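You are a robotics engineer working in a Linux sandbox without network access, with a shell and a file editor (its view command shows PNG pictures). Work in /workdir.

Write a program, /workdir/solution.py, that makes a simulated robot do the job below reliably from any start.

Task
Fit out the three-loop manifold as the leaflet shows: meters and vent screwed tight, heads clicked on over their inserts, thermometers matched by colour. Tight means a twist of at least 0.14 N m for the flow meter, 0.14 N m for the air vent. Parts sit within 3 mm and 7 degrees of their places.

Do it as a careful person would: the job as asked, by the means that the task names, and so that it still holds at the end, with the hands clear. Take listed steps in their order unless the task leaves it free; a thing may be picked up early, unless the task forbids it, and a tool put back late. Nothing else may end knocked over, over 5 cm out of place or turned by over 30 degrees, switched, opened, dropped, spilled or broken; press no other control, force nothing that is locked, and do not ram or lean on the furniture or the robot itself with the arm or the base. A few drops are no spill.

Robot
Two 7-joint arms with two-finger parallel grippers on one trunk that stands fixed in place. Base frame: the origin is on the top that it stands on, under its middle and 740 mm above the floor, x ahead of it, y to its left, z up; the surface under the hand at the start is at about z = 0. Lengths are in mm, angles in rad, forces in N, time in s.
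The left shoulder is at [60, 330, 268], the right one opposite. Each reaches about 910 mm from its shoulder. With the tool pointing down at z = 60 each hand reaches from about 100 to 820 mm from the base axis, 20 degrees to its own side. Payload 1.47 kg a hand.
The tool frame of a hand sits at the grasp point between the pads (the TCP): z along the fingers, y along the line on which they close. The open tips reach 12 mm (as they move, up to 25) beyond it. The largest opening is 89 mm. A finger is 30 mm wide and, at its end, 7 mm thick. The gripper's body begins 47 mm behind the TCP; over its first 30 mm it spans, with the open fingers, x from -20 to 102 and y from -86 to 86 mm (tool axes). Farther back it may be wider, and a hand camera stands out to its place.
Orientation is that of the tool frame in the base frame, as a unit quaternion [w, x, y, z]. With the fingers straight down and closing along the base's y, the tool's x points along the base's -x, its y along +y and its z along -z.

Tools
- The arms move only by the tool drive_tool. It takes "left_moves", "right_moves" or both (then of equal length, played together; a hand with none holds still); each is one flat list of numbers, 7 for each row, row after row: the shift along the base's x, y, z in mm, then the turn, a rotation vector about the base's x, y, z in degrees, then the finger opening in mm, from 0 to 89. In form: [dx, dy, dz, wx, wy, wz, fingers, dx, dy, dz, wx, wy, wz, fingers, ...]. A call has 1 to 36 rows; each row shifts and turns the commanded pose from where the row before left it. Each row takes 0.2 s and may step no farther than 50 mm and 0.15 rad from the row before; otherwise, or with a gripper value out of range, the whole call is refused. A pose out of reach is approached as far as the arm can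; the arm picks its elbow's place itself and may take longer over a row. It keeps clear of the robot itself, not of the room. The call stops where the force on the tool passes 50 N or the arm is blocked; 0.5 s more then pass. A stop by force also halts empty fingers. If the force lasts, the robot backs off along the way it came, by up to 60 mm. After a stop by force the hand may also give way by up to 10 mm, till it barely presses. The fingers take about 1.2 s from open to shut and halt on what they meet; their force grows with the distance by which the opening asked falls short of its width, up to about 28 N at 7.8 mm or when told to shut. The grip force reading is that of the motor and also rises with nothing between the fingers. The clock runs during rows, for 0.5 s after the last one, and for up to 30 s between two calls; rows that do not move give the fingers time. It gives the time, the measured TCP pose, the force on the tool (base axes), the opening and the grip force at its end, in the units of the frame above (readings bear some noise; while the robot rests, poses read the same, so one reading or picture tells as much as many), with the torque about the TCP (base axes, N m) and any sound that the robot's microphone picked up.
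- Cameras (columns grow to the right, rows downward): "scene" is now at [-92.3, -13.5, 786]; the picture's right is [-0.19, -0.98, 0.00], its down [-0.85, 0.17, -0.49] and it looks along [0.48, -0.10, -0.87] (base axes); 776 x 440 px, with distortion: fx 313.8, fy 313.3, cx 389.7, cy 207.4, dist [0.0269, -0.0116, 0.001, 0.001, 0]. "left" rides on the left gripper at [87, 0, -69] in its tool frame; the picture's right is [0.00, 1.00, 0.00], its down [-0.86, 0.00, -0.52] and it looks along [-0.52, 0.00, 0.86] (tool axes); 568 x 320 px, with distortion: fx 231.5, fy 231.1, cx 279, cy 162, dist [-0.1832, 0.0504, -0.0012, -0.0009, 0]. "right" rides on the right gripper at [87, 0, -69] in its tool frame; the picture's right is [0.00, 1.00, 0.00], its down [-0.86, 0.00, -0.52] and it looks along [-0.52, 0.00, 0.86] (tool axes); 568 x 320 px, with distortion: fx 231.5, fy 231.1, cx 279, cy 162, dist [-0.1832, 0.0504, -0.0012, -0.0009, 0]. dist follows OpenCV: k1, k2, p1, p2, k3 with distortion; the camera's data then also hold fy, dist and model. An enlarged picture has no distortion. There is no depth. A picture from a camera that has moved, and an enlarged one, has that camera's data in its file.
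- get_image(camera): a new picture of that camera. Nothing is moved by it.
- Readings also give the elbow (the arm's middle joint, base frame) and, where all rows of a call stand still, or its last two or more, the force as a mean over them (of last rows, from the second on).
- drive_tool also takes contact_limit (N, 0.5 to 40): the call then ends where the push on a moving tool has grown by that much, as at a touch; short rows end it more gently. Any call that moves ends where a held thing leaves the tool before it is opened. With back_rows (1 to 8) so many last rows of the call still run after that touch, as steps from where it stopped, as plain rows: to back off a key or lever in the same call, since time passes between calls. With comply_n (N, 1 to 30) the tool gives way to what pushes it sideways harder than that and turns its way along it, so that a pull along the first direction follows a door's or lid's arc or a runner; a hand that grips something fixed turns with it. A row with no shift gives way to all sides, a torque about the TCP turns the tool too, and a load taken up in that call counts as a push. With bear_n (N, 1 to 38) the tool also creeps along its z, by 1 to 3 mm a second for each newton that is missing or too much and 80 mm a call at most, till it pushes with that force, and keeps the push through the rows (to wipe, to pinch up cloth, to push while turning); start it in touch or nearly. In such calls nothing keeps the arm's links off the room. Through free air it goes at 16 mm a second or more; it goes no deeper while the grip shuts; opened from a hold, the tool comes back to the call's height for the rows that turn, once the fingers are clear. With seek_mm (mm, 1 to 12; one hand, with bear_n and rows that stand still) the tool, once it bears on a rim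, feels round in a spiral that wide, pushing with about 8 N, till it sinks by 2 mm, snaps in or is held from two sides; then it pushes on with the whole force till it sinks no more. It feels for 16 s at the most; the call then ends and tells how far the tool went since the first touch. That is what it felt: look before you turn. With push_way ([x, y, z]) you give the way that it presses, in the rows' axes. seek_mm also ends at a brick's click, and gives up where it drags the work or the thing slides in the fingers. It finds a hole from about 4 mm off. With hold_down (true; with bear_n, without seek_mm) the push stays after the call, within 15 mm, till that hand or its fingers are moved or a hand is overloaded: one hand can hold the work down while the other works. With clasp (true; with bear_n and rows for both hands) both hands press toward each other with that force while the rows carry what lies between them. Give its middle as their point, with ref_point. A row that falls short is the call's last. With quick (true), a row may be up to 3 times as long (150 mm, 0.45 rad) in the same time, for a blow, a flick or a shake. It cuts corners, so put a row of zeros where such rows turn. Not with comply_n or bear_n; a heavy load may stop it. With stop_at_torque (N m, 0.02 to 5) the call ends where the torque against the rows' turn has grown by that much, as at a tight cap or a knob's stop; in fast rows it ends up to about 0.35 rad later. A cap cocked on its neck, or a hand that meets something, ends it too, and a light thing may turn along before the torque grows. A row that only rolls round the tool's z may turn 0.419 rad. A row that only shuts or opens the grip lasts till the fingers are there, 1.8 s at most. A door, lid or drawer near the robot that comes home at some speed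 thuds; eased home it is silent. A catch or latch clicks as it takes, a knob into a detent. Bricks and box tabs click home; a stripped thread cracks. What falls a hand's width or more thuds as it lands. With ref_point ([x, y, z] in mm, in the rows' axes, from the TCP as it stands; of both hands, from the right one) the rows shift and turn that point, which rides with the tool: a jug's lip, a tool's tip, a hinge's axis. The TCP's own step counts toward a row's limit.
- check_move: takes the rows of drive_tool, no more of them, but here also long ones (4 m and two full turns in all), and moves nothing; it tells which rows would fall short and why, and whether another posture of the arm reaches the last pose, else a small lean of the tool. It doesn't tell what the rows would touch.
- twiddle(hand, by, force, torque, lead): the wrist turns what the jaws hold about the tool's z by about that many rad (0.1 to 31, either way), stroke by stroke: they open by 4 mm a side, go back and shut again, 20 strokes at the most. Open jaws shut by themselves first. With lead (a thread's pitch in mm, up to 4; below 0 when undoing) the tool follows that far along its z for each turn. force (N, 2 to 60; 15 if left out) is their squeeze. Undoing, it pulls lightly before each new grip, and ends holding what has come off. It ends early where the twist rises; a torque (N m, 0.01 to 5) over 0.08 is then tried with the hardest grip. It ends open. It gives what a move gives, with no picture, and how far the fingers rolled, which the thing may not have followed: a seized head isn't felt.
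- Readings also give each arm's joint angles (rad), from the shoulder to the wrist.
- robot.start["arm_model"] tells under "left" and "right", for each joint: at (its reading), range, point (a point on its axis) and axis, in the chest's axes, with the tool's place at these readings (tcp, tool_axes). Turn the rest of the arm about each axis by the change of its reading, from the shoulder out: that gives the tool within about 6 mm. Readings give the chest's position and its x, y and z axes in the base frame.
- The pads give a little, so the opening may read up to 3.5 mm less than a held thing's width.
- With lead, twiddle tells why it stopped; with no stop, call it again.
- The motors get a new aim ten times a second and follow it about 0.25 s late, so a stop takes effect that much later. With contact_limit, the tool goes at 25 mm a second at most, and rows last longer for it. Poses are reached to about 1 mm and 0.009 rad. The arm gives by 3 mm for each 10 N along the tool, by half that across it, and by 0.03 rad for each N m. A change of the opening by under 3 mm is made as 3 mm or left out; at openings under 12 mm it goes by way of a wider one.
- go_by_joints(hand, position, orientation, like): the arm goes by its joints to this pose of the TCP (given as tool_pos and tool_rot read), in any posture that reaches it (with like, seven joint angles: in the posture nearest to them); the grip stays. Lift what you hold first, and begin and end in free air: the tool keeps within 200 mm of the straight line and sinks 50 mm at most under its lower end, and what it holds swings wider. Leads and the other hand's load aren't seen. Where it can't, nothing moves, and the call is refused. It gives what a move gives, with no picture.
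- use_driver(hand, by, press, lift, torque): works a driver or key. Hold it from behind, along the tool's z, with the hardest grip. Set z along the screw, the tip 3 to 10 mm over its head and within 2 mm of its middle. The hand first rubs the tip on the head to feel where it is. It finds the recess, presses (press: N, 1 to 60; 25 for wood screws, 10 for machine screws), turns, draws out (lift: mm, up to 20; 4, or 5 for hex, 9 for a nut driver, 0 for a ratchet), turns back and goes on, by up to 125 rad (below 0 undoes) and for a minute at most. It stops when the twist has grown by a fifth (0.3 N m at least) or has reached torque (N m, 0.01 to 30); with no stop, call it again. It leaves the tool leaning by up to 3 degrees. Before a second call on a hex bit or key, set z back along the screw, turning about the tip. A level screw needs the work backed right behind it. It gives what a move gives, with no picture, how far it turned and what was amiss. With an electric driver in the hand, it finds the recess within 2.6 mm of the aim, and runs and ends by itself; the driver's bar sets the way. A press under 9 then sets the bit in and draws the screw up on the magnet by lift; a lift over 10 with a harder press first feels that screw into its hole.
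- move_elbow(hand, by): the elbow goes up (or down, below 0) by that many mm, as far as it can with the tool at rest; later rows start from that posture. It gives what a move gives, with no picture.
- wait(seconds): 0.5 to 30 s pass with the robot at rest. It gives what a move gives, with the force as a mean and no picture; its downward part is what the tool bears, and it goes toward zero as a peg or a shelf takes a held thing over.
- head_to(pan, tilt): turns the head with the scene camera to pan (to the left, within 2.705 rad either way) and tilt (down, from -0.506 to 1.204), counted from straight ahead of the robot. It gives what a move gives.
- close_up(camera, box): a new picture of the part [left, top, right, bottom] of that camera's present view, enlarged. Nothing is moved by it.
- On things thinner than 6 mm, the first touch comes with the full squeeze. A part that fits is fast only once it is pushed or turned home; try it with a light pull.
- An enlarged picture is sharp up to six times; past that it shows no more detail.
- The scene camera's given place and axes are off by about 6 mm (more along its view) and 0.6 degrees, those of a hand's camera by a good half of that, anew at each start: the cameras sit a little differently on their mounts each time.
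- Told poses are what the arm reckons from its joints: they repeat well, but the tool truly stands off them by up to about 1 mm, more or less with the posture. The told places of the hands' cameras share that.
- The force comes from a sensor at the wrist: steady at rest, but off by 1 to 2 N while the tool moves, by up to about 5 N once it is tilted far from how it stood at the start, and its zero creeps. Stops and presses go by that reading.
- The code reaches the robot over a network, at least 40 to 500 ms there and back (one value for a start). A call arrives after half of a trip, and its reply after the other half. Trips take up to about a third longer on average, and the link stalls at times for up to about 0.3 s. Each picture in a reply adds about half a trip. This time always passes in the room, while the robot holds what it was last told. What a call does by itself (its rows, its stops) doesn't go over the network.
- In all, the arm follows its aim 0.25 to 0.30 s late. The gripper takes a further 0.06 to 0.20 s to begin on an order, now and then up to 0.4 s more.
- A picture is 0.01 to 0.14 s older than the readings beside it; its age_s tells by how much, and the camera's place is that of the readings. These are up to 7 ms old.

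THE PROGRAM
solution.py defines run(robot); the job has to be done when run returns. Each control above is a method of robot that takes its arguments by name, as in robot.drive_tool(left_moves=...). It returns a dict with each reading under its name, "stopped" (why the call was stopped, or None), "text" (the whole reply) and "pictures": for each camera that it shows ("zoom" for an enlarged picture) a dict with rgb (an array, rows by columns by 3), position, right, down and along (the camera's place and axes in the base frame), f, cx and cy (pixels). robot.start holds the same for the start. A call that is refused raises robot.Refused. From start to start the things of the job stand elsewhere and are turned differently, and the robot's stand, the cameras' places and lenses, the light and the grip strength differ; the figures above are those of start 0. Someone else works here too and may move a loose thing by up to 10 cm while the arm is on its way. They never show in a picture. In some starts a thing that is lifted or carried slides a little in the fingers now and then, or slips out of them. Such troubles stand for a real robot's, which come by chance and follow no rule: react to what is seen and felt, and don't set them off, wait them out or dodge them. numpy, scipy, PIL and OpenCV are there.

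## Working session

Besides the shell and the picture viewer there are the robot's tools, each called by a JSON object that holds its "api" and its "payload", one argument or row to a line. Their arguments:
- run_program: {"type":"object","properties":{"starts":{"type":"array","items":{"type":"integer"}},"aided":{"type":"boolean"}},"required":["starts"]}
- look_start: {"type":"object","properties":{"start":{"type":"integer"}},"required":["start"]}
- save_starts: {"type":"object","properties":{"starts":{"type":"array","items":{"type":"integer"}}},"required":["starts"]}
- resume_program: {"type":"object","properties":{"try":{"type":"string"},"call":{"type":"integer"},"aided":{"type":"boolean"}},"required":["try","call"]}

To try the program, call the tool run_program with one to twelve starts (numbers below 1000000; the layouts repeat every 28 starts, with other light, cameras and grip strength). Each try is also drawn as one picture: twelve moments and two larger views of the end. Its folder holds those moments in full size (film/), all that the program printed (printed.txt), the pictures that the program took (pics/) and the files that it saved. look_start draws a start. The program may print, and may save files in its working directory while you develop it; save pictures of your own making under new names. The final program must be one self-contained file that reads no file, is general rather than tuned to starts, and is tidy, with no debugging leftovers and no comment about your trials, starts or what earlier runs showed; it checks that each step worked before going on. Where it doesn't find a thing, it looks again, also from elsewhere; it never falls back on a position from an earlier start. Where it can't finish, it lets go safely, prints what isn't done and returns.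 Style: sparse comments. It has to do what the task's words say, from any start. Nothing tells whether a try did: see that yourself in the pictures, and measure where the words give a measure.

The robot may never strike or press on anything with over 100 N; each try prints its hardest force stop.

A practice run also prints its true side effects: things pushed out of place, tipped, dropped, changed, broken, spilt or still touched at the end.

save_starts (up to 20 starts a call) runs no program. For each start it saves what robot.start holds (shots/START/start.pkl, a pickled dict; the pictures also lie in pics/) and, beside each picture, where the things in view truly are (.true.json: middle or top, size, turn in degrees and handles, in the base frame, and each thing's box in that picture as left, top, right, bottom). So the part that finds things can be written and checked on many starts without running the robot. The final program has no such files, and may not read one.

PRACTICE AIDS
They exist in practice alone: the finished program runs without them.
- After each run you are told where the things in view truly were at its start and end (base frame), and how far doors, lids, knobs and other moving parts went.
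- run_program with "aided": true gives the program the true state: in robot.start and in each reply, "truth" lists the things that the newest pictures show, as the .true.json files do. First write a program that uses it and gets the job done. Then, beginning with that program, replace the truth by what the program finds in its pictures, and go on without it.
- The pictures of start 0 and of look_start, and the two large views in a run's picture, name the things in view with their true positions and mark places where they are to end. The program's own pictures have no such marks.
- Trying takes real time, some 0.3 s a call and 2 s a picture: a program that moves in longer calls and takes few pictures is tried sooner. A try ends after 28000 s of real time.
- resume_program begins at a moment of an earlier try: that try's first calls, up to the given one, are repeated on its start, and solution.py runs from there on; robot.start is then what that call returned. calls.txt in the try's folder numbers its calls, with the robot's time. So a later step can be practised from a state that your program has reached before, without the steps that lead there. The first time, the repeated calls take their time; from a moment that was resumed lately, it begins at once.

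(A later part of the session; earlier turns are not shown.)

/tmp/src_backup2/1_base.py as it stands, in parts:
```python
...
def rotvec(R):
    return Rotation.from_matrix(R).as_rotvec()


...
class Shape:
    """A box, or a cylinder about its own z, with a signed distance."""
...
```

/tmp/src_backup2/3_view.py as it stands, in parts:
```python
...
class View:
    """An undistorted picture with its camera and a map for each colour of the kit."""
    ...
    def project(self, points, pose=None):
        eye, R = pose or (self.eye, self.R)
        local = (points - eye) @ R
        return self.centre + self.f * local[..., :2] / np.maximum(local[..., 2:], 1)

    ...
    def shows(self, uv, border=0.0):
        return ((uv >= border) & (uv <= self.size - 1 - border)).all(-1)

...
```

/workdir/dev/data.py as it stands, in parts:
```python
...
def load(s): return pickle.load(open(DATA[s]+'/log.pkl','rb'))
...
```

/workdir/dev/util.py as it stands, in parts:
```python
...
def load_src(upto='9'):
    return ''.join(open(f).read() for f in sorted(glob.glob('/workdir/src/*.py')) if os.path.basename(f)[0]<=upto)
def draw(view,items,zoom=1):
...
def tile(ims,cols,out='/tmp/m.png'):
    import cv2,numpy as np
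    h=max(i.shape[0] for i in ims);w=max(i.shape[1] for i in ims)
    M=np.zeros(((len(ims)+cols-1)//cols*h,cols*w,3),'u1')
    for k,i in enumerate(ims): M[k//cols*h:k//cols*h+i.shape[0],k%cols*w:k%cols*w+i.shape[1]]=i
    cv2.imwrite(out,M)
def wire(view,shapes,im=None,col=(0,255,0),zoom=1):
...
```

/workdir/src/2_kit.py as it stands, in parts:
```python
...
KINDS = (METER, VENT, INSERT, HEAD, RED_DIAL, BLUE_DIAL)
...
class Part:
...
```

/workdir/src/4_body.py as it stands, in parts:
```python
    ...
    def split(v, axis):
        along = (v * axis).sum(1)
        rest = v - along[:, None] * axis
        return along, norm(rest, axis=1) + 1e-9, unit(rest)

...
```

{"api": "run_program", "payload": {
  "starts": [22,5,0,1],
  "aided": true
}}

```text
start 22: the program ran to its end; ended at 1631 s after 713 calls; force stops 2, the hardest at 52 N; side effects: none; picture: runs/024_start22/film.png
truly, at the start (base frame, mm): valve insert middle [368.0, 478.0, 27.0], turned -83.0 degrees; valve insert middle [316.0, 395.0, 15.0], turned 151.0 degrees; red thermometer middle [390.0, 547.0, 22.0], turned -83.0 degrees; actuator head middle [401.0, -277.0, 20.0], turned -78.0 degrees; flow meter middle [234.0, -94.0, 14.0], turned 93.0 degrees; actuator head middle [300.0, -270.0, 20.0], turned -18.0 degrees; flow meter middle [254.0, -190.0, 45.0], turned -91.0 degrees; actuator head middle [188.0, -300.0, 20.0], turned -52.0 degrees; flow meter middle [309.0, -116.0, 14.0], turned -27.0 degrees; air vent middle [360.0, -100.0, 16.0], turned 172.0 degrees; manifold leaflet middle [564.0, 134.0, 133.0], turned -81.0 degrees; valve holder middle [364.0, 514.0, 12.0], turned -83.0 degrees; staple carton middle [570.0, 600.0, 35.0], turned -78.0 degrees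; meter holder middle [286.0, -190.0, 12.0], turned -91.0 degrees
truly, at the end (base frame, mm): valve insert middle [244.0, 40.0, 80.0], turned 107.0 degrees; valve insert middle [244.0, 105.0, 80.0], turned 60.0 degrees; blue thermometer middle [244.0, 242.0, 78.0], turned 92.0 degrees; red thermometer middle [336.0, 242.0, 98.0], turned -125.0 degrees; actuator head middle [244.0, 105.0, 91.0], turned 180.0 degrees; flow meter middle [336.0, 40.0, 115.0], turned -70.0 degrees; actuator head middle [244.0, 40.0, 91.0], turned -14.0 degrees; flow meter middle [336.0, 105.0, 115.0], turned 60.0 degrees; actuator head middle [244.0, 170.0, 91.0], turned -105.0 degrees; flow meter middle [336.0, 170.0, 115.0], turned -117.0 degrees; air vent middle [336.0, -23.0, 114.0], turned -44.0 degrees
The manifold is fitted out.
sim 1631 real 1615 cpu 51

start 5: the program ran to its end; ended at 1482 s after 716 calls; force stops 0; side effects: none; picture: runs/024_start5/film.png
truly, at the start (base frame, mm): valve insert middle [173.0, 73.0, 15.0], turned 113.0 degrees; valve insert middle [265.0, 62.0, 15.0], turned -110.0 degrees; valve insert middle [324.0, 31.0, 15.0], turned 74.0 degrees; blue thermometer middle [102.0, 31.0, 18.0], turned -9.0 degrees; red thermometer middle [238.0, 231.0, 18.0], turned -20.0 degrees; actuator head middle [297.0, -755.0, 20.0], turned 68.0 degrees; flow meter middle [71.0, -507.0, 14.0], turned 173.0 degrees; actuator head middle [213.0, -730.0, 20.0], turned 142.0 degrees; flow meter middle [197.0, -441.0, 14.0], turned -96.0 degrees; actuator head middle [111.0, -652.0, 20.0], turned -3.0 degrees; flow meter middle [270.0, -628.0, 14.0], turned -86.0 degrees; air vent middle [316.0, -689.0, 16.0], turned 38.0 degrees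; manifold leaflet middle [498.0, -109.0, 133.0], turned -81.0 degrees; staple carton middle [520.0, 250.0, 35.0], turned -78.0 degrees; meter holder middle [270.0, -491.0, 12.0], turned -97.0 degrees; valve holder middle [240.0, 150.0, 12.0], turned -90.0 degrees
truly, at the end (base frame, mm): valve insert middle [173.0, 73.0, 15.0], turned 113.0 degrees; valve insert middle [265.0, 62.0, 15.0], turned -110.0 degrees; valve insert middle [324.0, 31.0, 15.0], turned 74.0 degrees; blue thermometer middle [102.0, 31.0, 18.0], turned -9.0 degrees; red thermometer middle [238.0, 231.0, 18.0], turned -20.0 degrees; actuator head middle [297.0, -755.0, 20.0], turned 68.0 degrees; flow meter middle [286.0, -180.0, 115.0], turned -123.0 degrees; actuator head middle [213.0, -730.0, 20.0], turned 142.0 degrees; flow meter middle [228.0, -600.0, 14.0], turned 30.0 degrees; actuator head middle [110.0, -656.0, 20.0], turned -92.0 degrees; flow meter middle [286.0, -245.0, 115.0], turned -97.0 degrees; air vent middle [316.0, -689.0, 16.0], turned 38.0 degrees
Stopped: a flow meter could not be fitted
Not done: flow meter, air vent, valve insert, valve insert, valve insert, actuator head, actuator head, actuator head, red thermometer, blue thermometer
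sim 1482 real 1381 cpu 43

start 0: the program ran to its end; ended at 1777 s after 880 calls; force stops 1, the hardest at 50 N; side effects: none; picture: runs/024_start0/film.png
truly, at the start (base frame, mm): valve insert middle [181.0, 126.0, 15.0], turned 15.0 degrees; valve insert middle [241.0, 62.0, 15.0], turned -57.0 degrees; valve insert middle [320.0, 108.0, 15.0], turned 39.0 degrees; blue thermometer middle [122.0, 124.0, 18.0], turned -131.0 degrees; red thermometer middle [370.0, 260.0, 22.0], turned -77.0 degrees; actuator head middle [407.0, -716.0, 20.0], turned -52.0 degrees; flow meter middle [131.0, -534.0, 14.0], turned 174.0 degrees; actuator head middle [245.0, -581.0, 20.0], turned -147.0 degrees; flow meter middle [250.0, -444.0, 14.0], turned 73.0 degrees; actuator head middle [371.0, -602.0, 20.0], turned 159.0 degrees; air vent middle [401.0, -533.0, 16.0], turned -87.0 degrees; manifold leaflet middle [593.0, -79.0, 133.0], turned -91.0 degrees; valve holder middle [347.0, 224.0, 12.0], turned -77.0 degrees; meter holder middle [298.0, -493.0, 12.0], turned -88.0 degrees
truly, at the end (base frame, mm): valve insert middle [244.0, -130.0, 80.0], turned -134.0 degrees; blue thermometer middle [244.0, -58.0, 78.0], turned -95.0 degrees; red thermometer middle [336.0, -58.0, 98.0], turned -18.0 degrees; actuator head middle [244.0, -260.0, 91.0], turned -75.0 degrees; flow meter middle [336.0, -130.0, 115.0], turned 13.0 degrees; actuator head middle [245.0, -129.0, 92.0], turned 125.0 degrees; flow meter middle [336.0, -195.0, 115.0], turned -8.0 degrees; actuator head middle [244.0, -195.0, 91.0], turned 106.0 degrees; flow meter middle [336.0, -260.0, 115.0], turned -146.0 degrees; air vent middle [336.0, -323.0, 114.0], turned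 -23.0 degrees
valve insert: the left hand was stopped on its way up
The manifold is fitted out.
sim 1777 real 1802 cpu 62

start 1: the program ran to its end; ended at 1648 s after 753 calls; force stops 1, the hardest at 52 N; side effects: none; picture: runs/024_start1/film.png
truly, at the start (base frame, mm): valve insert middle [322.0, 417.0, 15.0], turned -115.0 degrees; valve insert middle [348.0, 350.0, 15.0], turned -177.0 degrees; blue thermometer middle [295.0, 559.0, 21.0], turned -48.0 degrees; red thermometer middle [362.0, 519.0, 22.0], turned -94.0 degrees; actuator head middle [386.0, -298.0, 27.0], turned -114.0 degrees; flow meter middle [212.0, -92.0, 17.0], turned -66.0 degrees; actuator head middle [290.0, -270.0, 27.0], turned -95.0 degrees; flow meter middle [278.0, -154.0, 14.0], turned -100.0 degrees; actuator head middle [182.0, -282.0, 20.0], turned 31.0 degrees; flow meter middle [339.0, -111.0, 14.0], turned -64.0 degrees; air vent middle [427.0, -100.0, 16.0], turned -154.0 degrees; manifold leaflet middle [596.0, 179.0, 133.0], turned -75.0 degrees; staple carton middle [570.0, 600.0, 35.0], turned -78.0 degrees; valve holder middle [330.0, 491.0, 12.0], turned -94.0 degrees; meter holder middle [310.0, -195.0, 12.0], turned -90.0 degrees
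truly, at the end (base frame, mm): valve insert middle [244.0, 40.0, 80.0], turned -136.0 degrees; valve insert middle [244.0, 105.0, 80.0], turned -45.0 degrees; blue thermometer middle [244.0, 242.0, 78.0], turned 122.0 degrees; red thermometer middle [336.0, 242.0, 98.0], turned 152.0 degrees; actuator head middle [244.0, 41.0, 91.0], turned -166.0 degrees; flow meter middle [336.0, 40.0, 115.0], turned -44.0 degrees; actuator head middle [244.0, 105.0, 91.0], turned -88.0 degrees; flow meter middle [336.0, 105.0, 115.0], turned -89.0 degrees; actuator head middle [244.0, 170.0, 91.0], turned -93.0 degrees; flow meter middle [336.0, 170.0, 115.0], turned -106.0 degrees; air vent middle [336.0, -23.0, 114.0], turned -17.0 degrees
flow meter: the left arm has no free way
valve insert: the left hand was stopped on its way up
The manifold is fitted out.
sim 1648 real 1595 cpu 53
```

```bash
cd /workdir && for s in 22 0 1; do echo "== $s"; grep -nE "!!|stopped: (the force|force)|REFUSED|ODD|check " runs/024_start$s/log.txt | cut -c1-260 | head -14; done; echo; grep -E "FETCH|!!|TAKE|UNBLOCK|SEARCH|PUT_DOWN" runs/024_start5/log.txt | cut -c1-230 | sed -n 1,50p
```

```text
== 22
8:  50.9 #32   check left hand would fall short: row 6 (row 6: the arm would meet the robot's body; short by 40.0 mm and 0.052 rad; no clear posture reaches the last pose from here)
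9:  50.9 #33   check left hand would fall short: row 9 (row 9: the arm would meet the robot's body; short by 36.0 mm and 0.052 rad; no clear posture reaches the last pose from here)
10:  50.9 #34   check left hand would fall short: row 9 (row 9: the arm would meet the robot's body; short by 31.0 mm and 0.0 rad; no clear posture reaches the last pose from here)
11:  50.9 #34 !! travel left the left arm has no free way from [0.012, -0.56, 0.279, 2.374, -0.401, 1.386, 1.758] to [0.261, -1.312, 0.3, 2.647, -0.216, 2.038, 1.953] [133.0, 351.0, 311.0]
14:  64.0 #45   REFUSED left refused: it found no way there; nothing moved from [0.829, -1.176, 0.417, 2.569, -0.106, 1.951, 1.972] to [0.492, -1.356, 0.573, 2.576, 0.017, 1.925, 1.647]
21:  99.9 #68     go_by ODD r [288.8, 116.2, 207.2] from [0.501, 0.065, 0.649, 2.072, -0.195, 0.92, 0.935] to [1.192, 0.05, -0.052, 2.076, -0.144, 0.911, 0.9] [0.92, 0.05, 0.23, 2.08, -0.16, 0.92, 0.92] dt 1.6 dq 0.4 
50: 135.9 #92 !! travel right the right arm fell short from [0.503, 0.367, -0.058, 1.515, -0.098, 1.047, 0.787] to [0.485, 0.403, -0.032, 1.527, -0.135, 1.072, 0.798] [629.0, -79.0, 238.0]
52: 137.6 #94 !! travel right the right arm did not get there: stopped in row 5 (right hand): the force on the tool passed its limit at 52 N (the readings are from after the stop); the commanded pose is now the measured one from [0.543, 0.408, -0.113, 1.515, -
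118: 383.2 #181     TRAVEL ODD l [256.0, -190.0, 112.0] dev 0.66 dt 15.1 [1.68, 0.47, -0.53, 1.83, 0.29, 0.92, 2.56] [1.1, 0.42, 0.13, 1.84, -0.07, 0.89, 2.8]
166: 580.7 #237     go_by ODD l [233.7, -101.7, 264.7] from [0.51, -0.051, 0.67, 1.979, 0.028, 1.201, -0.511] to [1.009, -0.039, 0.178, 1.977, 0.003, 1.201, -0.492] [0.84, -0.04, 0.35, 1.98, 0.01, 1.2, -0.5] dt 1.4 dq 0.3 
176: 602.2 #248     go_by ODD l [107.4, -101.1, 125.2] from [1.045, 0.037, 0.417, 2.32, -0.016, 0.794, 1.295] to [1.828, 0.032, -0.369, 2.327, 0.016, 0.785, 1.274] [1.58, 0.03, -0.12, 2.33, 0.0, 0.78, 1.29] dt 1.6 dq 0.5 
184: 615.3 #254 !! travel left the left arm has no free way from [1.536, 0.03, -0.079, 2.325, 0.005, 0.789, 1.278] to [-1.459, -0.262, -0.137, 1.938, -0.036, 1.464, -0.017] [40.0, 730.0, 358.0]
185: 615.3 #254 !! travel left the left arm has no free way from [1.536, 0.03, -0.079, 2.325, 0.005, 0.789, 1.278] to [-1.459, -0.262, -0.137, 1.938, -0.036, 1.464, -0.017] [40.0, 730.0, 358.0]
186: 615.3 #254 !! travel left the left arm has no free way from [1.536, 0.03, -0.079, 2.325, 0.005, 0.789, 1.278] to [-1.459, -0.262, -0.137, 1.938, -0.036, 1.464, -0.017] [40.0, 730.0, 358.0]
== 0
1:   5.7 #2     go_by ODD l [485.2, 530.6, 350.6] from [-0.04, -0.031, -0.375, 1.728, -0.051, 1.443, -1.194] to [-0.447, -0.026, 0.025, 1.72, -0.038, 1.447, -1.202] [-0.04, -0.03, -0.37, 1.72, -0.05, 1.44, -1.19] dt 1.2 dq 0.0 
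65: 158.0 #106     go_by ODD r [350.2, -143.8, 187.9] from [-0.112, 0.061, 0.23, 2.248, 0.661, 1.529, -2.506] to [-0.546, 0.069, 0.669, 2.254, 0.648, 1.513, -2.496] [-0.38, 0.06, 0.5, 2.25, 0.65, 1.52, -2.5] dt 1.2 dq 0.3 
151: 370.1 #191   REFUSED right refused: it found no way there; nothing moved from [-1.539, -0.532, 0.145, 3.117, -0.077, 0.065, 0.251] to [-1.846, -0.583, 0.78, 3.033, 1.047, 0.193, -0.492]
152: 370.1 #191     TRAVEL ODD r [104.0, -653.0, 114.0] dev 1.12 dt 2.7 [-1.85, -0.58, 0.78, 3.03, 1.05, 0.19, -0.49] [-1.54, -0.53, 0.14, 3.12, -0.08, 0.06, 0.25]
477:1127.8 #506 !! fasten the left hand was stopped on its way up
583:1313.2 #611 !! travel left the left arm has no free way from [1.182, 0.539, 0.113, 1.433, -0.063, 1.168, 0.782] to [-1.459, -0.262, -0.137, 1.938, -0.036, 1.464, -0.017] [40.0, 730.0, 358.0]
584:1313.2 #611 !! travel left the left arm has no free way from [1.182, 0.539, 0.113, 1.433, -0.063, 1.168, 0.782] to [-1.459, -0.262, -0.137, 1.938, -0.036, 1.464, -0.017] [40.0, 730.0, 358.0]
585:1313.2 #611 !! travel left the left arm has no free way from [1.182, 0.539, 0.113, 1.433, -0.063, 1.168, 0.782] to [-1.459, -0.262, -0.137, 1.938, -0.036, 1.464, -0.017] [40.0, 730.0, 358.0]
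586:1313.2 #611 !! travel left the left arm has no free way from [1.182, 0.539, 0.113, 1.433, -0.063, 1.168, 0.782] to [-1.459, -0.262, -0.137, 1.938, -0.036, 1.464, -0.017] [40.0, 730.0, 358.0]
587:1313.2 #611 !! travel left the left arm has no free way from [1.182, 0.539, 0.113, 1.433, -0.063, 1.168, 0.782] to [-1.459, -0.262, -0.137, 1.938, -0.036, 1.464, -0.017] [40.0, 730.0, 358.0]
588:1313.2 #611 !! travel left the left arm has no free way from [1.182, 0.539, 0.113, 1.433, -0.063, 1.168, 0.782] to [-1.459, -0.262, -0.137, 1.938, -0.036, 1.464, -0.017] [40.0, 730.0, 358.0]
589:1313.2 #611 !! travel left the left arm has no free way from [1.182, 0.539, 0.113, 1.433, -0.063, 1.168, 0.782] to [-1.459, -0.262, -0.137, 1.938, -0.036, 1.464, -0.017] [40.0, 730.0, 358.0]
590:1313.2 #611 !! travel left the left arm has no free way from [1.182, 0.539, 0.113, 1.433, -0.063, 1.168, 0.782] to [-1.459, -0.262, -0.137, 1.938, -0.036, 1.464, -0.017] [40.0, 730.0, 358.0]
591:1313.2 #611 !! travel left the left arm has no free way from [1.182, 0.539, 0.113, 1.433, -0.063, 1.168, 0.782] to [-1.459, -0.262, -0.137, 1.938, -0.036, 1.464, -0.017] [40.0, 730.0, 358.0]
== 1
154: 475.2 #226 !! travel left the left arm has no free way from [-1.379, -0.264, -0.209, 1.937, -0.049, 1.466, -0.003] to [-0.16, 0.758, 1.174, 2.696, -0.778, -0.278, -0.526] [101.0, -126.0, 112.0]
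155: 475.2 #226 !! hover the left arm has no free way
156: 475.2 #226 !! take the left arm has no free way
157: 475.2 #226 !! fetch the left arm has no free way
394:1165.6 #479 !! fasten the left hand was stopped on its way up

 161.9 #97 FETCH flow meter 0
 179.2 #103 TAKE flow meter [71.0, -506.0, 14.0] tilt 90 sc 0.75 n2 rest1 err [-0.1, 0.8, -0.0] Ttilt 90 arm right cost 1.0 w 28 firm True open 42.0 at [68.9, -523.6, 33.0] tilt 15 set [442.6, -425.0, 33.1] tilt 15
 202.4 #113 PUT_DOWN 
 224.3 #122 FETCH flow meter 1
 231.9 #129 TAKE flow meter [424.0, -424.0, 14.0] tilt 90 sc 0.74 n2 rest1 err [-0.7, -0.7, -0.0] Ttilt 90 arm right cost 0.4 w 28 firm True open 42.0 at [436.8, -423.7, 29.7] tilt 0 set [437.5, -425.0, 29.7] tilt 0
 252.0 #138 PUT_DOWN 
 269.0 #146 FETCH flow meter 2
 276.5 #153 TAKE flow meter [426.0, -429.0, 14.0] tilt 90 sc 0.73 n2 rest1 err [-0.6, -0.1, -0.0] Ttilt 90 arm right cost 0.4 w 28 firm True open 42.0 at [438.9, -429.1, 29.7] tilt 0 set [437.5, -425.0, 29.7] tilt 0
 296.8 #162 PUT_DOWN 
 313.4 #170 FETCH flow meter 3
 320.8 #177 TAKE flow meter [425.0, -425.0, 14.0] tilt 90 sc 0.72 n2 rest1 err [-1.3, -0.2, -0.0] Ttilt 90 arm right cost 0.4 w 28 firm True open 42.0 at [437.2, -425.2, 29.7] tilt 0 set [437.5, -425.0, 29.7] tilt 0
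 341.3 #186 PUT_DOWN 
 357.7 #194 FETCH flow meter 4
 365.2 #201 TAKE flow meter [426.0, -425.0, 14.0] tilt 90 sc 0.74 n2 rest1 err [-1.4, -0.1, -0.1] Ttilt 90 arm right cost 0.4 w 28 firm True open 42.0 at [438.1, -425.1, 29.7] tilt 0 set [437.5, -425.0, 29.7] tilt 0
 385.3 #210 PUT_DOWN 
 401.9 #218 FETCH flow meter 5
 409.4 #225 TAKE flow meter [427.0, -425.0, 14.0] tilt 90 sc 0.74 n2 rest1 err [-1.0, -0.4, -0.0] Ttilt 90 arm right cost 4.3 w 28 firm True open 37.0 at [432.9, -419.3, 36.7] tilt 40 set [302.0, -196.0, 114.0] tilt 53
 568.4 #266 FETCH flow meter 0
 577.4 #273 TAKE flow meter [269.0, -627.0, 14.0] tilt 90 sc 0.77 n2 rest1 err [-0.7, 0.7, -0.1] Ttilt 90 arm right cost 3.1 w 28 firm True open 42.0 at [271.3, -627.2, 33.0] tilt 53 set [299.2, -257.8, 117.8] tilt 37
 742.2 #317 FETCH flow meter 0
 754.0 #326 TAKE flow meter [196.0, -440.0, 14.0] tilt 90 sc 0.75 n2 rest1 err [-1.2, 0.9, -0.0] Ttilt 90 arm right cost 1.8 w 62 firm False open 76.0 at [195.9, -438.4, 35.0] tilt 30 set [213.0, -600.0, 31.4] tilt 0
 775.4 #336 PUT_DOWN 
 796.8 #344 FETCH flow meter 1
 809.6 #352 SEARCH flow meter
 884.1 #395 TAKE flow meter [246.0, -594.0, 13.0] tilt 100 sc 0.72 n2 rest1 err [-1.2, 0.2, -0.2] Ttilt 101 arm right cost 0.9 w 28 firm True open 42.0 at [248.4, -602.7, 31.0] tilt 5 set [231.1, -610.6, 30.4] tilt 15
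 906.0 #404 PUT_DOWN 
 924.4 #413 FETCH flow meter 2
 932.8 #420 TAKE flow meter [224.0, -601.0, 14.0] tilt 90 sc 0.75 n2 rest1 err [-1.6, 0.2, -0.0] Ttilt 90 arm right cost 0.5 w 28 firm True open 42.0 at [230.7, -611.6, 29.7] tilt 0 set [231.2, -610.8, 29.7] tilt 0
 953.9 #430 PUT_DOWN 
 970.5 #438 FETCH flow meter 3
 978.3 #445 TAKE flow meter [225.0, -601.0, 14.0] tilt 90 sc 0.73 n2 rest1 err [-0.5, 0.8, -0.0] Ttilt 90 arm right cost 0.6 w 28 firm True open 42.0 at [230.7, -612.1, 29.7] tilt 0 set [231.2, -610.8, 29.7] tilt 0
 998.0 #454 PUT_DOWN 
1014.5 #462 FETCH flow meter 4
1022.2 #469 TAKE flow meter [225.0, -601.0, 14.0] tilt 90 sc 0.75 n2 rest1 err [-1.0, -0.0, -0.1] Ttilt 90 arm right cost 0.5 w 28 firm True open 42.0 at [231.2, -611.8, 29.7] tilt 0 set [231.2, -610.8, 29.7] tilt 0
1042.0 #478 PUT_DOWN 
1058.4 #486 FETCH flow meter 5
1066.2 #493 TAKE flow meter [225.0, -600.0, 14.0] tilt 90 sc 0.73 n2 rest1 err [-0.5, 0.6, -0.1] Ttilt 90 arm right cost 0.6 w 28 firm True open 42.0 at [230.8, -611.3, 29.7] tilt 0 set [231.2, -610.8, 29.7] tilt 0
1086.3 #502 PUT_DOWN 
1102.8 #510 FETCH flow meter 6
1110.5 #517 TAKE flow meter [225.0, -600.0, 14.0] tilt 90 sc 0.74 n2 rest1 err [-1.3, -0.2, -0.0] Ttilt 90 arm right cost 0.5 w 28 firm True open 42.0 at [231.0, -610.9, 29.7] tilt 0 set [231.2, -610.8, 29.7] tilt 0
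1130.3 #526 PUT_DOWN 
1147.3 #534 FETCH flow meter 7
1155.5 #541 TAKE flow meter [226.0, -601.0, 14.0] tilt 90 sc 0.75 n2 rest1 err [-0.3, -0.1, -0.0] Ttilt 90 arm right cost 0.6 w 28 firm True open 42.0 at [231.9, -611.9, 29.7] tilt 0 set [231.2, -610.8, 29.7] tilt 0
1176.3 #551 PUT_DOWN 
1192.9 #559 FETCH flow meter 8
1202.3 #567 TAKE flow meter [225.0, -601.0, 14.0] tilt 90 sc 0.72 n2 rest1 err [-1.3, -0.1, -0.1] Ttilt 90 arm right cost 0.5 w 28 firm True open 42.0 at [231.0, -611.8, 29.7] tilt 0 set [231.2, -610.8, 29.7] tilt 0
1223.5 #577 PUT_DOWN 
1241.1 #586 FETCH flow meter 9
1250.4 #594 TAKE flow meter [225.0, -601.0, 14.0] tilt 90 sc 0.74 n2 rest1 err [-1.2, 0.1, -0.0] Ttilt 90 arm right cost 0.6 w 28 firm True open 42.0 at [231.1, -611.7, 29.7] tilt 0 set [231.2, -610.8, 29.7] tilt 0
1272.0 #604 PUT_DOWN 
```

View /workdir/runs/024_start22/film.png

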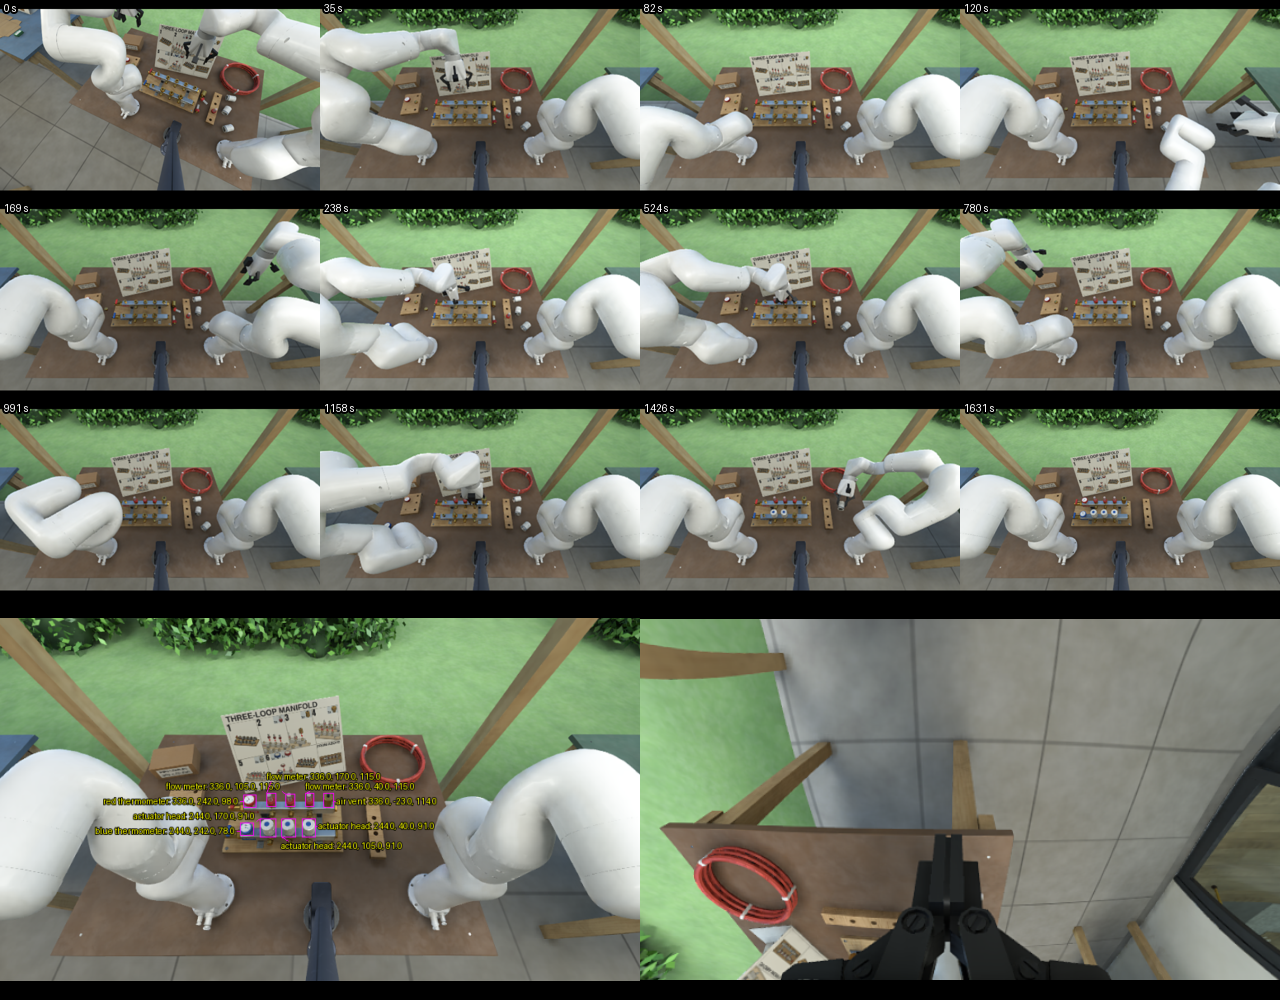

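```bash
cd /workdir && sed -n 44,62p runs/024_start22/log.txt | cut -c1-330; echo; grep -nE "force on the tool passed" runs/024_start*/log.txt | cut -c1-330; echo; sed -n 468,480p runs/024_start0/log.txt | cut -c1-260; ls runs/024_start22/pics | head -8
```

```text
 119.7 #88        actuator head [189.0, -300.0, 20.0] tilt 90 sc 0.61 n2 rest1 err [0.7, 0.1, 0.0] Ttilt 90
 119.7 #88        actuator head [301.0, -270.0, 20.0] tilt 90 sc 0.69 n2 rest1 err [0.6, 0.3, 0.1] Ttilt 90
 119.7 #88        actuator head [402.0, -277.0, 20.0] tilt 89 sc 0.59 n2 rest1 err [0.9, -0.2, 0.1] Ttilt 90
 119.7 #88        flow meter [600.0, -71.0, 40.0] tilt 101 sc 0.56 n1 rest0 err [290.6, 45.4, 26.2] Ttilt 90
 119.7 #88        air vent [360.0, -100.0, 16.0] tilt 90 sc 0.61 n2 rest1 err [0.5, 0.2, -0.0] Ttilt 90
 119.7 #88 FETCH flow meter 0
 135.9 #92 !! travel right the right arm fell short from [0.503, 0.367, -0.058, 1.515, -0.098, 1.047, 0.787] to [0.485, 0.403, -0.032, 1.527, -0.135, 1.072, 0.798] [629.0, -79.0, 238.0]
 137.6 #94     drive r [-21.3, -25.5, -30.3, -2.3, 4.6, -44.7]  -> [619.0, -88.3, 234.0] gap 85.5 F [0.0, -0.1, -1.6] ['stopped in row 5 (right hand): the force on the tool passed its limit at 52 N (the readings are from after the']
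 137.6 #94 !! travel right the right arm did not get there: stopped in row 5 (right hand): the force on the tool passed its limit at 52 N (the readings are from after the stop); the commanded pose is now the measured one from [0.543, 0.408, -0.113, 1.515, -0.086, 1.14, 1.134] to [0.537, 0.441, -0.089, 1.441, -0.164, 1.256, 1.579
 144.5 #98     TRAVEL  r [588.0, -106.0, 236.0] dev 0.13 dt 6.9
 150.2 #103     TRAVEL  r [632.0, -66.0, 228.0] dev 0.14 dt 5.7
 150.2 #104 FIND 2 [600.0, -71.0, 40.0] 0.1s find_104_2
 155.2 #107     TRAVEL  r [279.0, -92.0, 209.0] dev 0.09 dt 5.0
 160.0 #111     TRAVEL  r [294.0, -146.0, 200.0] dev 0.02 dt 4.8
 160.0 #112 HOLDER [25.0, 115.0, 12.0] 0.63 [286.6, -190.0, 12.0] -91 err [0.6, -0.0, 0.0] Ttilt 0
 160.0 #112 FIND 2 [309.0, -116.0, 14.0] 0.8s find_112_3
 160.0 #112        flow meter [309.0, -115.0, 14.0] tilt 91 sc 0.76 n2 rest1 err [0.3, 0.7, -0.0] Ttilt 90
 160.0 #112        flow meter [234.0, -93.0, 14.0] tilt 90 sc 0.74 n2 rest1 err [0.1, 0.8, -0.0] Ttilt 90
 160.0 #112        flow meter [255.0, -189.0, 45.0] tilt 1 sc 0.59 n1 rest1 err [0.6, 0.9, 0.0] Ttilt 0

runs/024_start0/log.txt:645:1424.5 #676     drive r [0.0, 0.0, -27.2, 0.0, 0.0, 0.0] {'contact_limit': 36, 'comply_n': 1.5} -> [245.3, -123.7, 143.3] gap 0.0 F [-0.3, 0.5, -0.7] ['heard: snap', 'stopped in row 19 (right hand): the force on the tool passed its limit at 50 N (the readings are from after th']
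runs/024_start1/log.txt:580:1499.4 #669     drive r [0.0, 0.0, -26.3, 0.0, 0.0, 0.0] {'contact_limit': 36, 'comply_n': 1.5} -> [247.8, 44.1, 143.2] gap 0.0 F [1.4, -0.5, -0.1] ['heard: snap', 'stopped in row 17 (right hand): the force on the tool passed its limit at 52 N (the readings are from after th']
runs/024_start22/log.txt:51: 137.6 #94     drive r [-21.3, -25.5, -30.3, -2.3, 4.6, -44.7]  -> [619.0, -88.3, 234.0] gap 85.5 F [0.0, -0.1, -1.6] ['stopped in row 5 (right hand): the force on the tool passed its limit at 52 N (the readings are from after the']
runs/024_start22/log.txt:52: 137.6 #94 !! travel right the right arm did not get there: stopped in row 5 (right hand): the force on the tool passed its limit at 52 N (the readings are from after the stop); the commanded pose is now the measured one from [0.543, 0.408, -0.113, 1.515, -0.086, 1.14, 1.134] to [0.537, 0.441, -0.089,
runs/024_start22/log.txt:453:1296.2 #532     drive r [-1.1, -4.9, 19.4, -1.1, 0.3, 0.0] {'contact_limit': 4} -> [244.3, 170.5, 142.5] gap 0.0 F [0.0, 1.8, 0.9] ['heard: snap', 'stopped in row 2 (right hand): the force on the tool passed its limit at 50 N (the readings are from after the']

1117.5 #501     drive l [-0.3, 0.1, -48.1, 0.3, 0.2, -0.0] {'contact_limit': 4} -> [243.2, -129.7, 138.1] gap 8.9 F [0.6, 0.1, -0.8] 
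1120.8 #502     drive l [0.6, 0.3, -27.9, 0.0, 0.0, 0.0] {'contact_limit': 2.5} -> [243.5, -130.0, 121.2] gap 8.5 F [0.8, 0.3, -0.2] ['stopped in row 14 (left hand): the force on the tool changed by as much as was asked; the commanded pose now l']
1120.8 #502   = feel 5.0
1124.6 #503     drive l [0.0, 0.0, -23.0, 0.0, 0.0, 0.0] {'contact_limit': 36, 'comply_n': 1.5} -> [244.1, -130.8, 115.8] gap 8.9 F [0.0, 0.9, 23.9] 
1124.6 #503 FEEL tilt 1
1125.7 #504     drive l [-0.3, 1.4, 22.4, 0.5, 0.2, 0.0] {'contact_limit': 4} -> [243.7, -130.4, 115.7] gap 4.1 F [0.0, 2.4, 0.4] ['stopped in row 1 (left hand): the force on the tool changed by as much as was asked; the commanded pose now li']
1126.7 #505     drive l [0.1, 1.0, -5.5, 0.0, 0.0, 0.0] {'contact_limit': 2.5} -> [243.7, -130.4, 115.7] gap 4.1 F [0.6, 0.6, -0.6] ['stopped in row 2 (left hand): the force on the tool changed by as much as was asked; the commanded pose now li']
1126.7 #505   = feel -0.5
1127.8 #506     drive l [-0.0, 0.4, 70.5, 0.0, 0.0, 0.0] {'contact_limit': 15} -> [244.0, -131.1, 133.0] gap 7.0 F [0.6, 0.2, -1.4] ['stopped in row 2 (left hand): the held thing left the tool; the commanded pose is now the measured one']
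1127.8 #506 !! fasten the left hand was stopped on its way up
1127.8 #506 RECOVER 
1130.5 #507     drive l [0.0, 0.3, 53.2, 0.0, 0.0, 0.0] {'contact_limit': 15} -> [244.0, -130.3, 186.0] gap 7.0 F [0.7, 0.2, -0.8] 
1130.5 #507 FASTEN valve insert
000_left.json
000_left.png
000_right.json
000_right.png
000_scene.json
000_scene.png
014_zoom.json
014_zoom.png
```

```bash
cd /workdir && cat > dev/logs.py <<'EOF'
import sys; sys.path.insert(0,'/workdir/dev')
from util import *
exec(load_src('9'))
NAMES={k.name:k for k in KINDS}
def mkview(d):
    p,R=d['told']; v=View(dict(position=p,right=R[:,0],down=R[:,1],along=R[:,2],f=d['f'],cx=d['centre'][0],cy=d['centre'][1],rgb=cv2.imdecode(d['jpg'],1)),d['camera'],d['gain'],np.zeros(6),[Shape(*s) for s in d['blinds']])
    v.eye,v.R,v.truth=d['eye'],d['R'],d['truth']; return v
def dump(run,name):
    return pickle.load(open(glob.glob(f'/workdir/runs/{run}/dump/{name}*.pkl')[0],'rb'))
def mkpart(t): return Part(NAMES[t[0]],*t[1:])
EOF
python3 - <<'EOF'
exec(open('/workdir/dev/logs.py').read())
import os
print(sorted(os.listdir('runs/024_start22/dump'),key=lambda n:int(n.split('_')[2][:-4]))[:4])
n=sorted(os.listdir('runs/024_start22/dump'),key=lambda n:int(n.split('_')[2][:-4]))[0]
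d=dump('024_start22',n[:-4])
for s in d['known']:
    if s[2][1]>200 and not s[3]: print(s[0].round(),np.degrees(rotvec(s[1])).round(),s[2])
print([t for v in d['views'] for t in v['truth'] if 'leaf' in t['name']][:1])
EOF
```

```text
['find_88_0.pkl', 'find_88_1.pkl', 'find_104_2.pkl', 'find_112_3.pkl']
[517. 130. 132.] [-2. 20.  9.] [  4.         214.         141.01174596]
[612. 145. 132.] [  2. -20.   9.] [  4.         214.         141.01174596]
[{'name': 'manifold leaflet', 'centre': [564.0, 134.0, 133.0], 'size': [420.0, 193.0, 265.0], 'yaw': -81.0, 'tilt': 0, 'foot_top_z': [0.0, 265.0]}]
```

```bash
cd /workdir && grep -h "TAKE" runs/024_start{22,0,1}/log.txt | sed -E 's/^ *[0-9.]+ #[0-9]+ TAKE //; s/sc .* arm/arm/' | cut -c1-170; sed -n 447,456p runs/024_start22/log.txt | cut -c1-200;  sed -n 641,650p runs/024_start0/log.txt | cut -c1-200
```

```text
flow meter [309.0, -115.0, 14.0] tilt 91 arm left cost 3.5 w 14 firm True open 28.0 at [298.3, -137.1, 34.0] tilt 29 set [346.4, 152.7, 144.3] tilt 62
flow meter [255.0, -190.0, 45.0] tilt 0 arm left cost 1.4 w 28 firm True open 42.0 at [254.6, -189.8, 55.3] tilt 0 set [336.4, 105.2, 130.2] tilt 0
flow meter [235.0, -94.0, 14.0] tilt 90 arm left cost 1.5 w 64 firm False open 78.0 at [233.7, -101.5, 26.9] tilt 0 set [107.9, -101.4, 26.9] tilt 0
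flow meter [101.0, -101.0, 14.0] tilt 90 arm left cost 2.0 w 28 firm True open 42.0 at [100.8, -103.1, 34.8] tilt 37 set [346.9, 22.1, 117.6] tilt 53
air vent [361.0, -100.0, 16.0] tilt 90 arm left cost 3.6 w 32 firm True open 37.0 at [381.8, -102.7, 33.2] tilt 28 set [351.5, -31.1, 140.5] tilt 62
valve insert [153.0, 486.0, 15.0] tilt 0 arm left cost 1.0 w 23.2 firm True open 37.2 at [156.5, 489.0, 34.3] tilt 15 set [243.2, 166.1, 109.4] tilt 15
valve insert [316.0, 394.0, 15.0] tilt 0 arm left cost 0.4 w 23.2 firm True open 37.2 at [316.2, 394.1, 34.9] tilt 0 set [244.4, 105.0, 109.9] tilt 0
valve insert [368.0, 476.0, 27.0] tilt 0 arm left cost 2.1 w 23.2 firm True open 28.2 at [368.3, 476.5, 50.9] tilt 0 set [244.5, 40.0, 113.9] tilt 0
actuator head [189.0, -300.0, 20.0] tilt 90 arm right cost 1.3 w 40 firm True open 54.0 at [199.5, -312.7, 35.1] tilt 37 set [240.5, 155.8, 115.7] tilt 53
actuator head [402.0, -277.0, 20.0] tilt 90 arm right cost 2.2 w 40 firm True open 54.0 at [401.0, -274.4, 37.5] tilt 28 set [227.2, 105.0, 96.6] tilt 62
actuator head [300.0, -269.0, 20.0] tilt 90 arm right cost 2.1 w 40 firm True open 54.0 at [317.0, -274.5, 33.5] tilt 53 set [257.2, 36.6, 116.4] tilt 37
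red thermometer [390.0, 546.0, 22.0] tilt 0 arm left cost 1.1 w 40 firm True open 49.0 at [389.7, 546.0, 50.7] tilt 0 set [336.1, 242.2, 126.6] tilt 0
blue thermometer [191.0, 609.0, 17.0] tilt 0 arm left cost 1.0 w 40 firm True open 54.0 at [194.9, 608.2, 41.8] tilt 15 set [247.5, 244.0, 102.1] tilt 15
flow meter [130.0, -534.0, 14.0] tilt 90 arm right cost 2.6 w 28 firm True open 42.0 at [130.6, -531.1, 34.8] tilt 37 set [350.6, -143.9, 117.6] tilt 53
flow meter [249.0, -443.0, 14.0] tilt 90 arm right cost 2.0 w 64 firm False open 78.0 at [248.6, -443.1, 31.3] tilt 15 set [103.9, -649.3, 30.9] tilt 0
flow meter [97.0, -649.0, 14.0] tilt 90 arm right cost 0.7 w 28 firm True open 42.0 at [98.4, -666.1, 29.7] tilt 0 set [100.0, -667.0, 29.7] tilt 0
flow meter [103.0, -651.0, 14.0] tilt 90 arm right cost 3.5 w 28 firm True open 42.0 at [103.4, -652.5, 34.0] tilt 28 set [350.2, -208.4, 118.2] tilt 62
flow meter [325.0, -492.0, 45.0] tilt 0 arm right cost 1.0 w 28 firm True open 37.0 at [325.4, -491.6, 52.2] tilt 0 set [336.2, -259.2, 127.2] tilt 0
air vent [401.0, -532.0, 16.0] tilt 89 arm right cost 1.3 w 60 firm False open 74.0 at [400.2, -527.8, 29.8] tilt 1 set [104.0, -649.4, 29.8] tilt 0
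air vent [99.0, -649.0, 16.0] tilt 90 arm right cost 0.4 w 32 firm True open 46.0 at [99.0, -649.5, 31.5] tilt 0 set [100.0, -650.0, 31.5] tilt 0
air vent [100.0, -650.0, 16.0] tilt 90 arm right cost 0.3 w 32 firm True open 46.0 at [100.3, -650.3, 31.5] tilt 0 set [100.0, -650.0, 31.5] tilt 0
air vent [100.0, -650.0, 16.0] tilt 90 arm right cost 0.3 w 32 firm True open 46.0 at [100.3, -650.3, 31.5] tilt 0 set [100.0, -650.0, 31.5] tilt 0
air vent [100.0, -651.0, 16.0] tilt 89 arm right cost 0.3 w 32 firm True open 46.0 at [100.4, -650.8, 31.5] tilt 1 set [100.0, -650.0, 31.5] tilt 0
air vent [101.0, -650.0, 16.0] tilt 89 arm right cost 0.3 w 32 firm True open 46.0 at [100.6, -650.6, 31.5] tilt 1 set [100.0, -650.0, 31.5] tilt 0
air vent [99.0, -651.0, 16.0] tilt 90 arm right cost 4.5 w 32 firm True open 46.0 at [99.2, -631.9, 38.1] tilt 28 set [357.6, -327.6, 137.9] tilt 62
valve insert [320.0, 109.0, 15.0] tilt 0 arm left cost 0.3 w 23.2 firm True open 37.2 at [319.8, 108.6, 34.9] tilt 0 set [243.8, -129.4, 109.9] tilt 0
valve insert [181.0, 127.0, 15.0] tilt 0 arm right cost 0.6 w 23.2 firm True open 37.2 at [181.0, 126.6, 34.9] tilt 0 set [244.0, -194.4, 109.9] tilt 0
valve insert [241.0, 62.0, 15.0] tilt 0 arm left cost 0.5 w 23.2 firm True open 37.2 at [240.9, 62.1, 34.9] tilt 0 set [244.2, -259.4, 109.9] tilt 0
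actuator head [244.0, -580.0, 20.0] tilt 90 arm right cost 1.6 w 40 firm True open 54.0 at [238.7, -583.6, 33.4] tilt 28 set [237.3, -118.1, 106.0] tilt 62
actuator head [371.0, -601.0, 20.0] tilt 90 arm right cost 1.6 w 40 firm True open 54.0 at [353.9, -594.6, 32.6] tilt 45 set [240.8, -182.6, 117.6] tilt 45
actuator head [407.0, -715.0, 20.0] tilt 90 arm right cost 1.7 w 40 firm True open 49.0 at [422.3, -735.3, 32.4] tilt 37 set [247.2, -270.9, 124.6] tilt 53
red thermometer [370.0, 260.0, 22.0] tilt 0 arm left cost 1.1 w 40 firm True open 54.0 at [369.6, 259.9, 53.8] tilt 0 set [335.7, -57.2, 129.6] tilt 0
blue thermometer [123.0, 124.0, 17.0] tilt 0 arm right cost 0.5 w 40 firm True open 54.0 at [122.9, 123.9, 42.3] tilt 0 set [243.7, -57.4, 102.6] tilt 0
flow meter [340.0, -111.0, 14.0] tilt 90 arm left cost 0.8 w 28 firm True open 42.0 at [328.3, -116.8, 29.8] tilt 0 set [125.0, -62.5, 29.7] tilt 0
flow meter [125.0, -50.0, 14.0] tilt 90 arm right cost 2.5 w 28 firm True open 42.0 at [125.0, -55.6, 37.5] tilt 37 set [325.1, 149.5, 114.0] tilt 53
flow meter [278.0, -153.0, 14.0] tilt 90 arm left cost 1.5 w 64 firm False open 78.0 at [278.2, -145.5, 26.9] tilt 0 set [92.5, -122.2, 26.9] tilt 0
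flow meter [102.0, -124.0, 14.0] tilt 90 arm left cost 2.2 w 28 firm True open 42.0 at [101.3, -126.0, 33.0] tilt 53 set [356.2, 104.9, 117.8] tilt 37
flow meter [102.0, -124.0, 14.0] tilt 90 arm right cost 2.3 w 28 firm True open 42.0 at [98.3, -130.8, 35.1] tilt 37 set [326.5, 86.6, 112.2] tilt 53
flow meter [212.0, -91.0, 14.0] tilt 89 arm left cost 3.0 w 28 firm True open 37.0 at [206.5, -97.2, 35.1] tilt 36 set [347.9, 21.6, 112.2] tilt 53
air vent [427.0, -100.0, 16.0] tilt 90 arm left cost 1.4 w 32 firm True open 41.0 at [435.3, -95.4, 33.2] tilt 28 set [354.2, -27.2, 128.2] tilt 62
valve insert [163.0, 496.0, 15.0] tilt 0 arm left cost 0.8 w 23.2 firm True open 37.2 at [163.1, 500.6, 34.3] tilt 15 set [243.8, 165.6, 109.4] tilt 15
valve insert [349.0, 350.0, 15.0] tilt 0 arm left cost 0.9 w 23.2 firm True open 32.2 at [349.2, 354.2, 34.9] tilt 0 set [241.9, 101.4, 109.9] tilt 0
valve insert [323.0, 417.0, 15.0] tilt 0 arm left cost 1.1 w 23.2 firm True open 32.2 at [322.7, 413.0, 36.7] tilt 15 set [243.0, 35.7, 111.7] tilt 15
actuator head [181.0, -280.0, 20.0] tilt 89 arm right cost 1.8 w 40 firm True open 54.0 at [201.1, -267.9, 33.6] tilt 27 set [244.9, 156.5, 122.6] tilt 62
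actuator head [290.0, -268.0, 27.0] tilt 2 arm left cost 0.6 w 40 firm True open 54.0 at [289.5, -268.5, 32.2] tilt 2 set [245.1, 104.6, 104.2] tilt 0
actuator head [387.0, -300.0, 27.0] tilt 2 arm right cost 0.2 w 40 firm True open 54.0 at [387.1, -299.6, 32.2] tilt 2 set [245.3, 39.6, 104.2] tilt 0
red thermometer [363.0, 519.0, 22.0] tilt 0 arm left cost 1.3 w 40 firm True open 49.0 at [362.9, 519.0, 50.7] tilt 0 set [336.7, 241.9, 126.6] tilt 0
blue thermometer [298.0, 585.0, 20.0] tilt 90 arm left cost 1.7 w 40 firm True open 54.0 at [299.5, 606.7, 35.0] tilt 37 set [248.6, 256.2, 99.1] tilt 53
1285.0 #528 FEEL tilt 0
1287.5 #529     drive r [-0.0, -0.5, -46.6, -0.0, -0.1, 0.0] {'contact_limit': 4} -> [244.4, 170.2, 165.1] gap 0.0 F [-0.2, 1.0, 0.7] 
1290.8 #530     drive r [-0.1, -0.2, -28.9, 0.0, 0.0, 0.0] {'contact_limit': 2.5} -> [244.3, 170.3, 151.1] gap 0.0 F [-0.3, 1.1, 0.6] ['stopped in row 13 (right hand): the force on the tool changed by
1290.8 #530   = feel 8.9
1295.0 #531     drive r [0.0, 0.0, -26.9, 0.0, 0.0, 0.0] {'contact_limit': 36, 'comply_n': 1.5} -> [245.4, 174.9, 146.3] gap 0.0 F [-0.7, 0.0, 29.5] 
1295.0 #531 FEEL tilt 1
1296.2 #532     drive r [-1.1, -4.9, 19.4, -1.1, 0.3, 0.0] {'contact_limit': 4} -> [244.3, 170.5, 142.5] gap 0.0 F [0.0, 1.8, 0.9] ['heard: snap', 'stopped in row 2 (right hand): the force on the tool
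1297.3 #533     drive r [-0.0, -0.5, -6.3, 0.0, 0.0, 0.0] {'contact_limit': 2.5} -> [244.2, 171.1, 142.5] gap 0.0 F [-0.1, 1.5, 1.4] ['stopped in row 3 (right hand): the force on the tool changed by a
1297.3 #533   = feel 0.3
1300.7 #534     drive r [0.1, 0.3, 69.4, 0.0, 0.0, 0.0] {'contact_limit': 15} -> [243.9, 170.3, 211.3] gap 0.0 F [-0.5, 0.9, 0.6] 
1414.8 #673 FEEL tilt 0
1417.3 #674     drive r [-0.1, 0.1, -47.0, 0.1, -0.0, -0.0] {'contact_limit': 4} -> [243.9, -129.6, 165.7] gap 0.0 F [-0.4, 0.7, -0.7] 
1420.2 #675     drive r [-0.1, 0.2, -29.5, 0.0, 0.0, 0.0] {'contact_limit': 2.5} -> [244.7, -128.7, 151.4] gap 0.0 F [-0.5, 0.6, -0.6] ['stopped in row 12 (right hand): the force on the tool changed b
1420.2 #675   = feel 9.2
1424.5 #676     drive r [0.0, 0.0, -27.2, 0.0, 0.0, 0.0] {'contact_limit': 36, 'comply_n': 1.5} -> [245.3, -123.7, 143.3] gap 0.0 F [-0.3, 0.5, -0.7] ['heard: snap', 'stopped in row 19 (right hand): t
1424.5 #676 FEEL tilt 1
1426.0 #677     drive r [-1.5, -5.7, 22.4, -0.7, -0.8, 0.0] {'contact_limit': 4} -> [244.2, -130.0, 165.8] gap 0.0 F [-0.2, 0.6, -0.7] 
1430.1 #678     drive r [-0.4, 0.6, -29.6, 0.0, 0.0, 0.0] {'contact_limit': 2.5} -> [244.5, -129.4, 143.2] gap 0.0 F [-0.1, 0.4, 0.1] ['stopped in row 17 (right hand): the force on the tool changed by
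1430.1 #678   = feel 1.0
1433.5 #679     drive r [-0.1, -0.3, 69.9, 0.0, 0.0, 0.0] {'contact_limit': 15} -> [244.3, -129.6, 213.3] gap 0.0 F [-0.3, 0.6, -0.8] 
```

```bash
cd /workdir && python3 - <<'EOF'
exec(open('/workdir/dev/logs.py').read())
d=dump('024_start22','find_88_1')
ghost=[mkpart(t) for t in d['out'] if t[1][0]>550][0]
ims=[]
for v in map(mkview,d['views']):
    if v.shows(v.project(ghost.middle),-10):
        im=draw(v,[(ghost.kind.body,ghost.p,ghost.R)]); ims.append(wire(v,[Shape(*s) for s in d['known'] if s[2][1]>200],im,(255,0,255)))
tile(ims,2)
EOF
```

```text
(no output)
```

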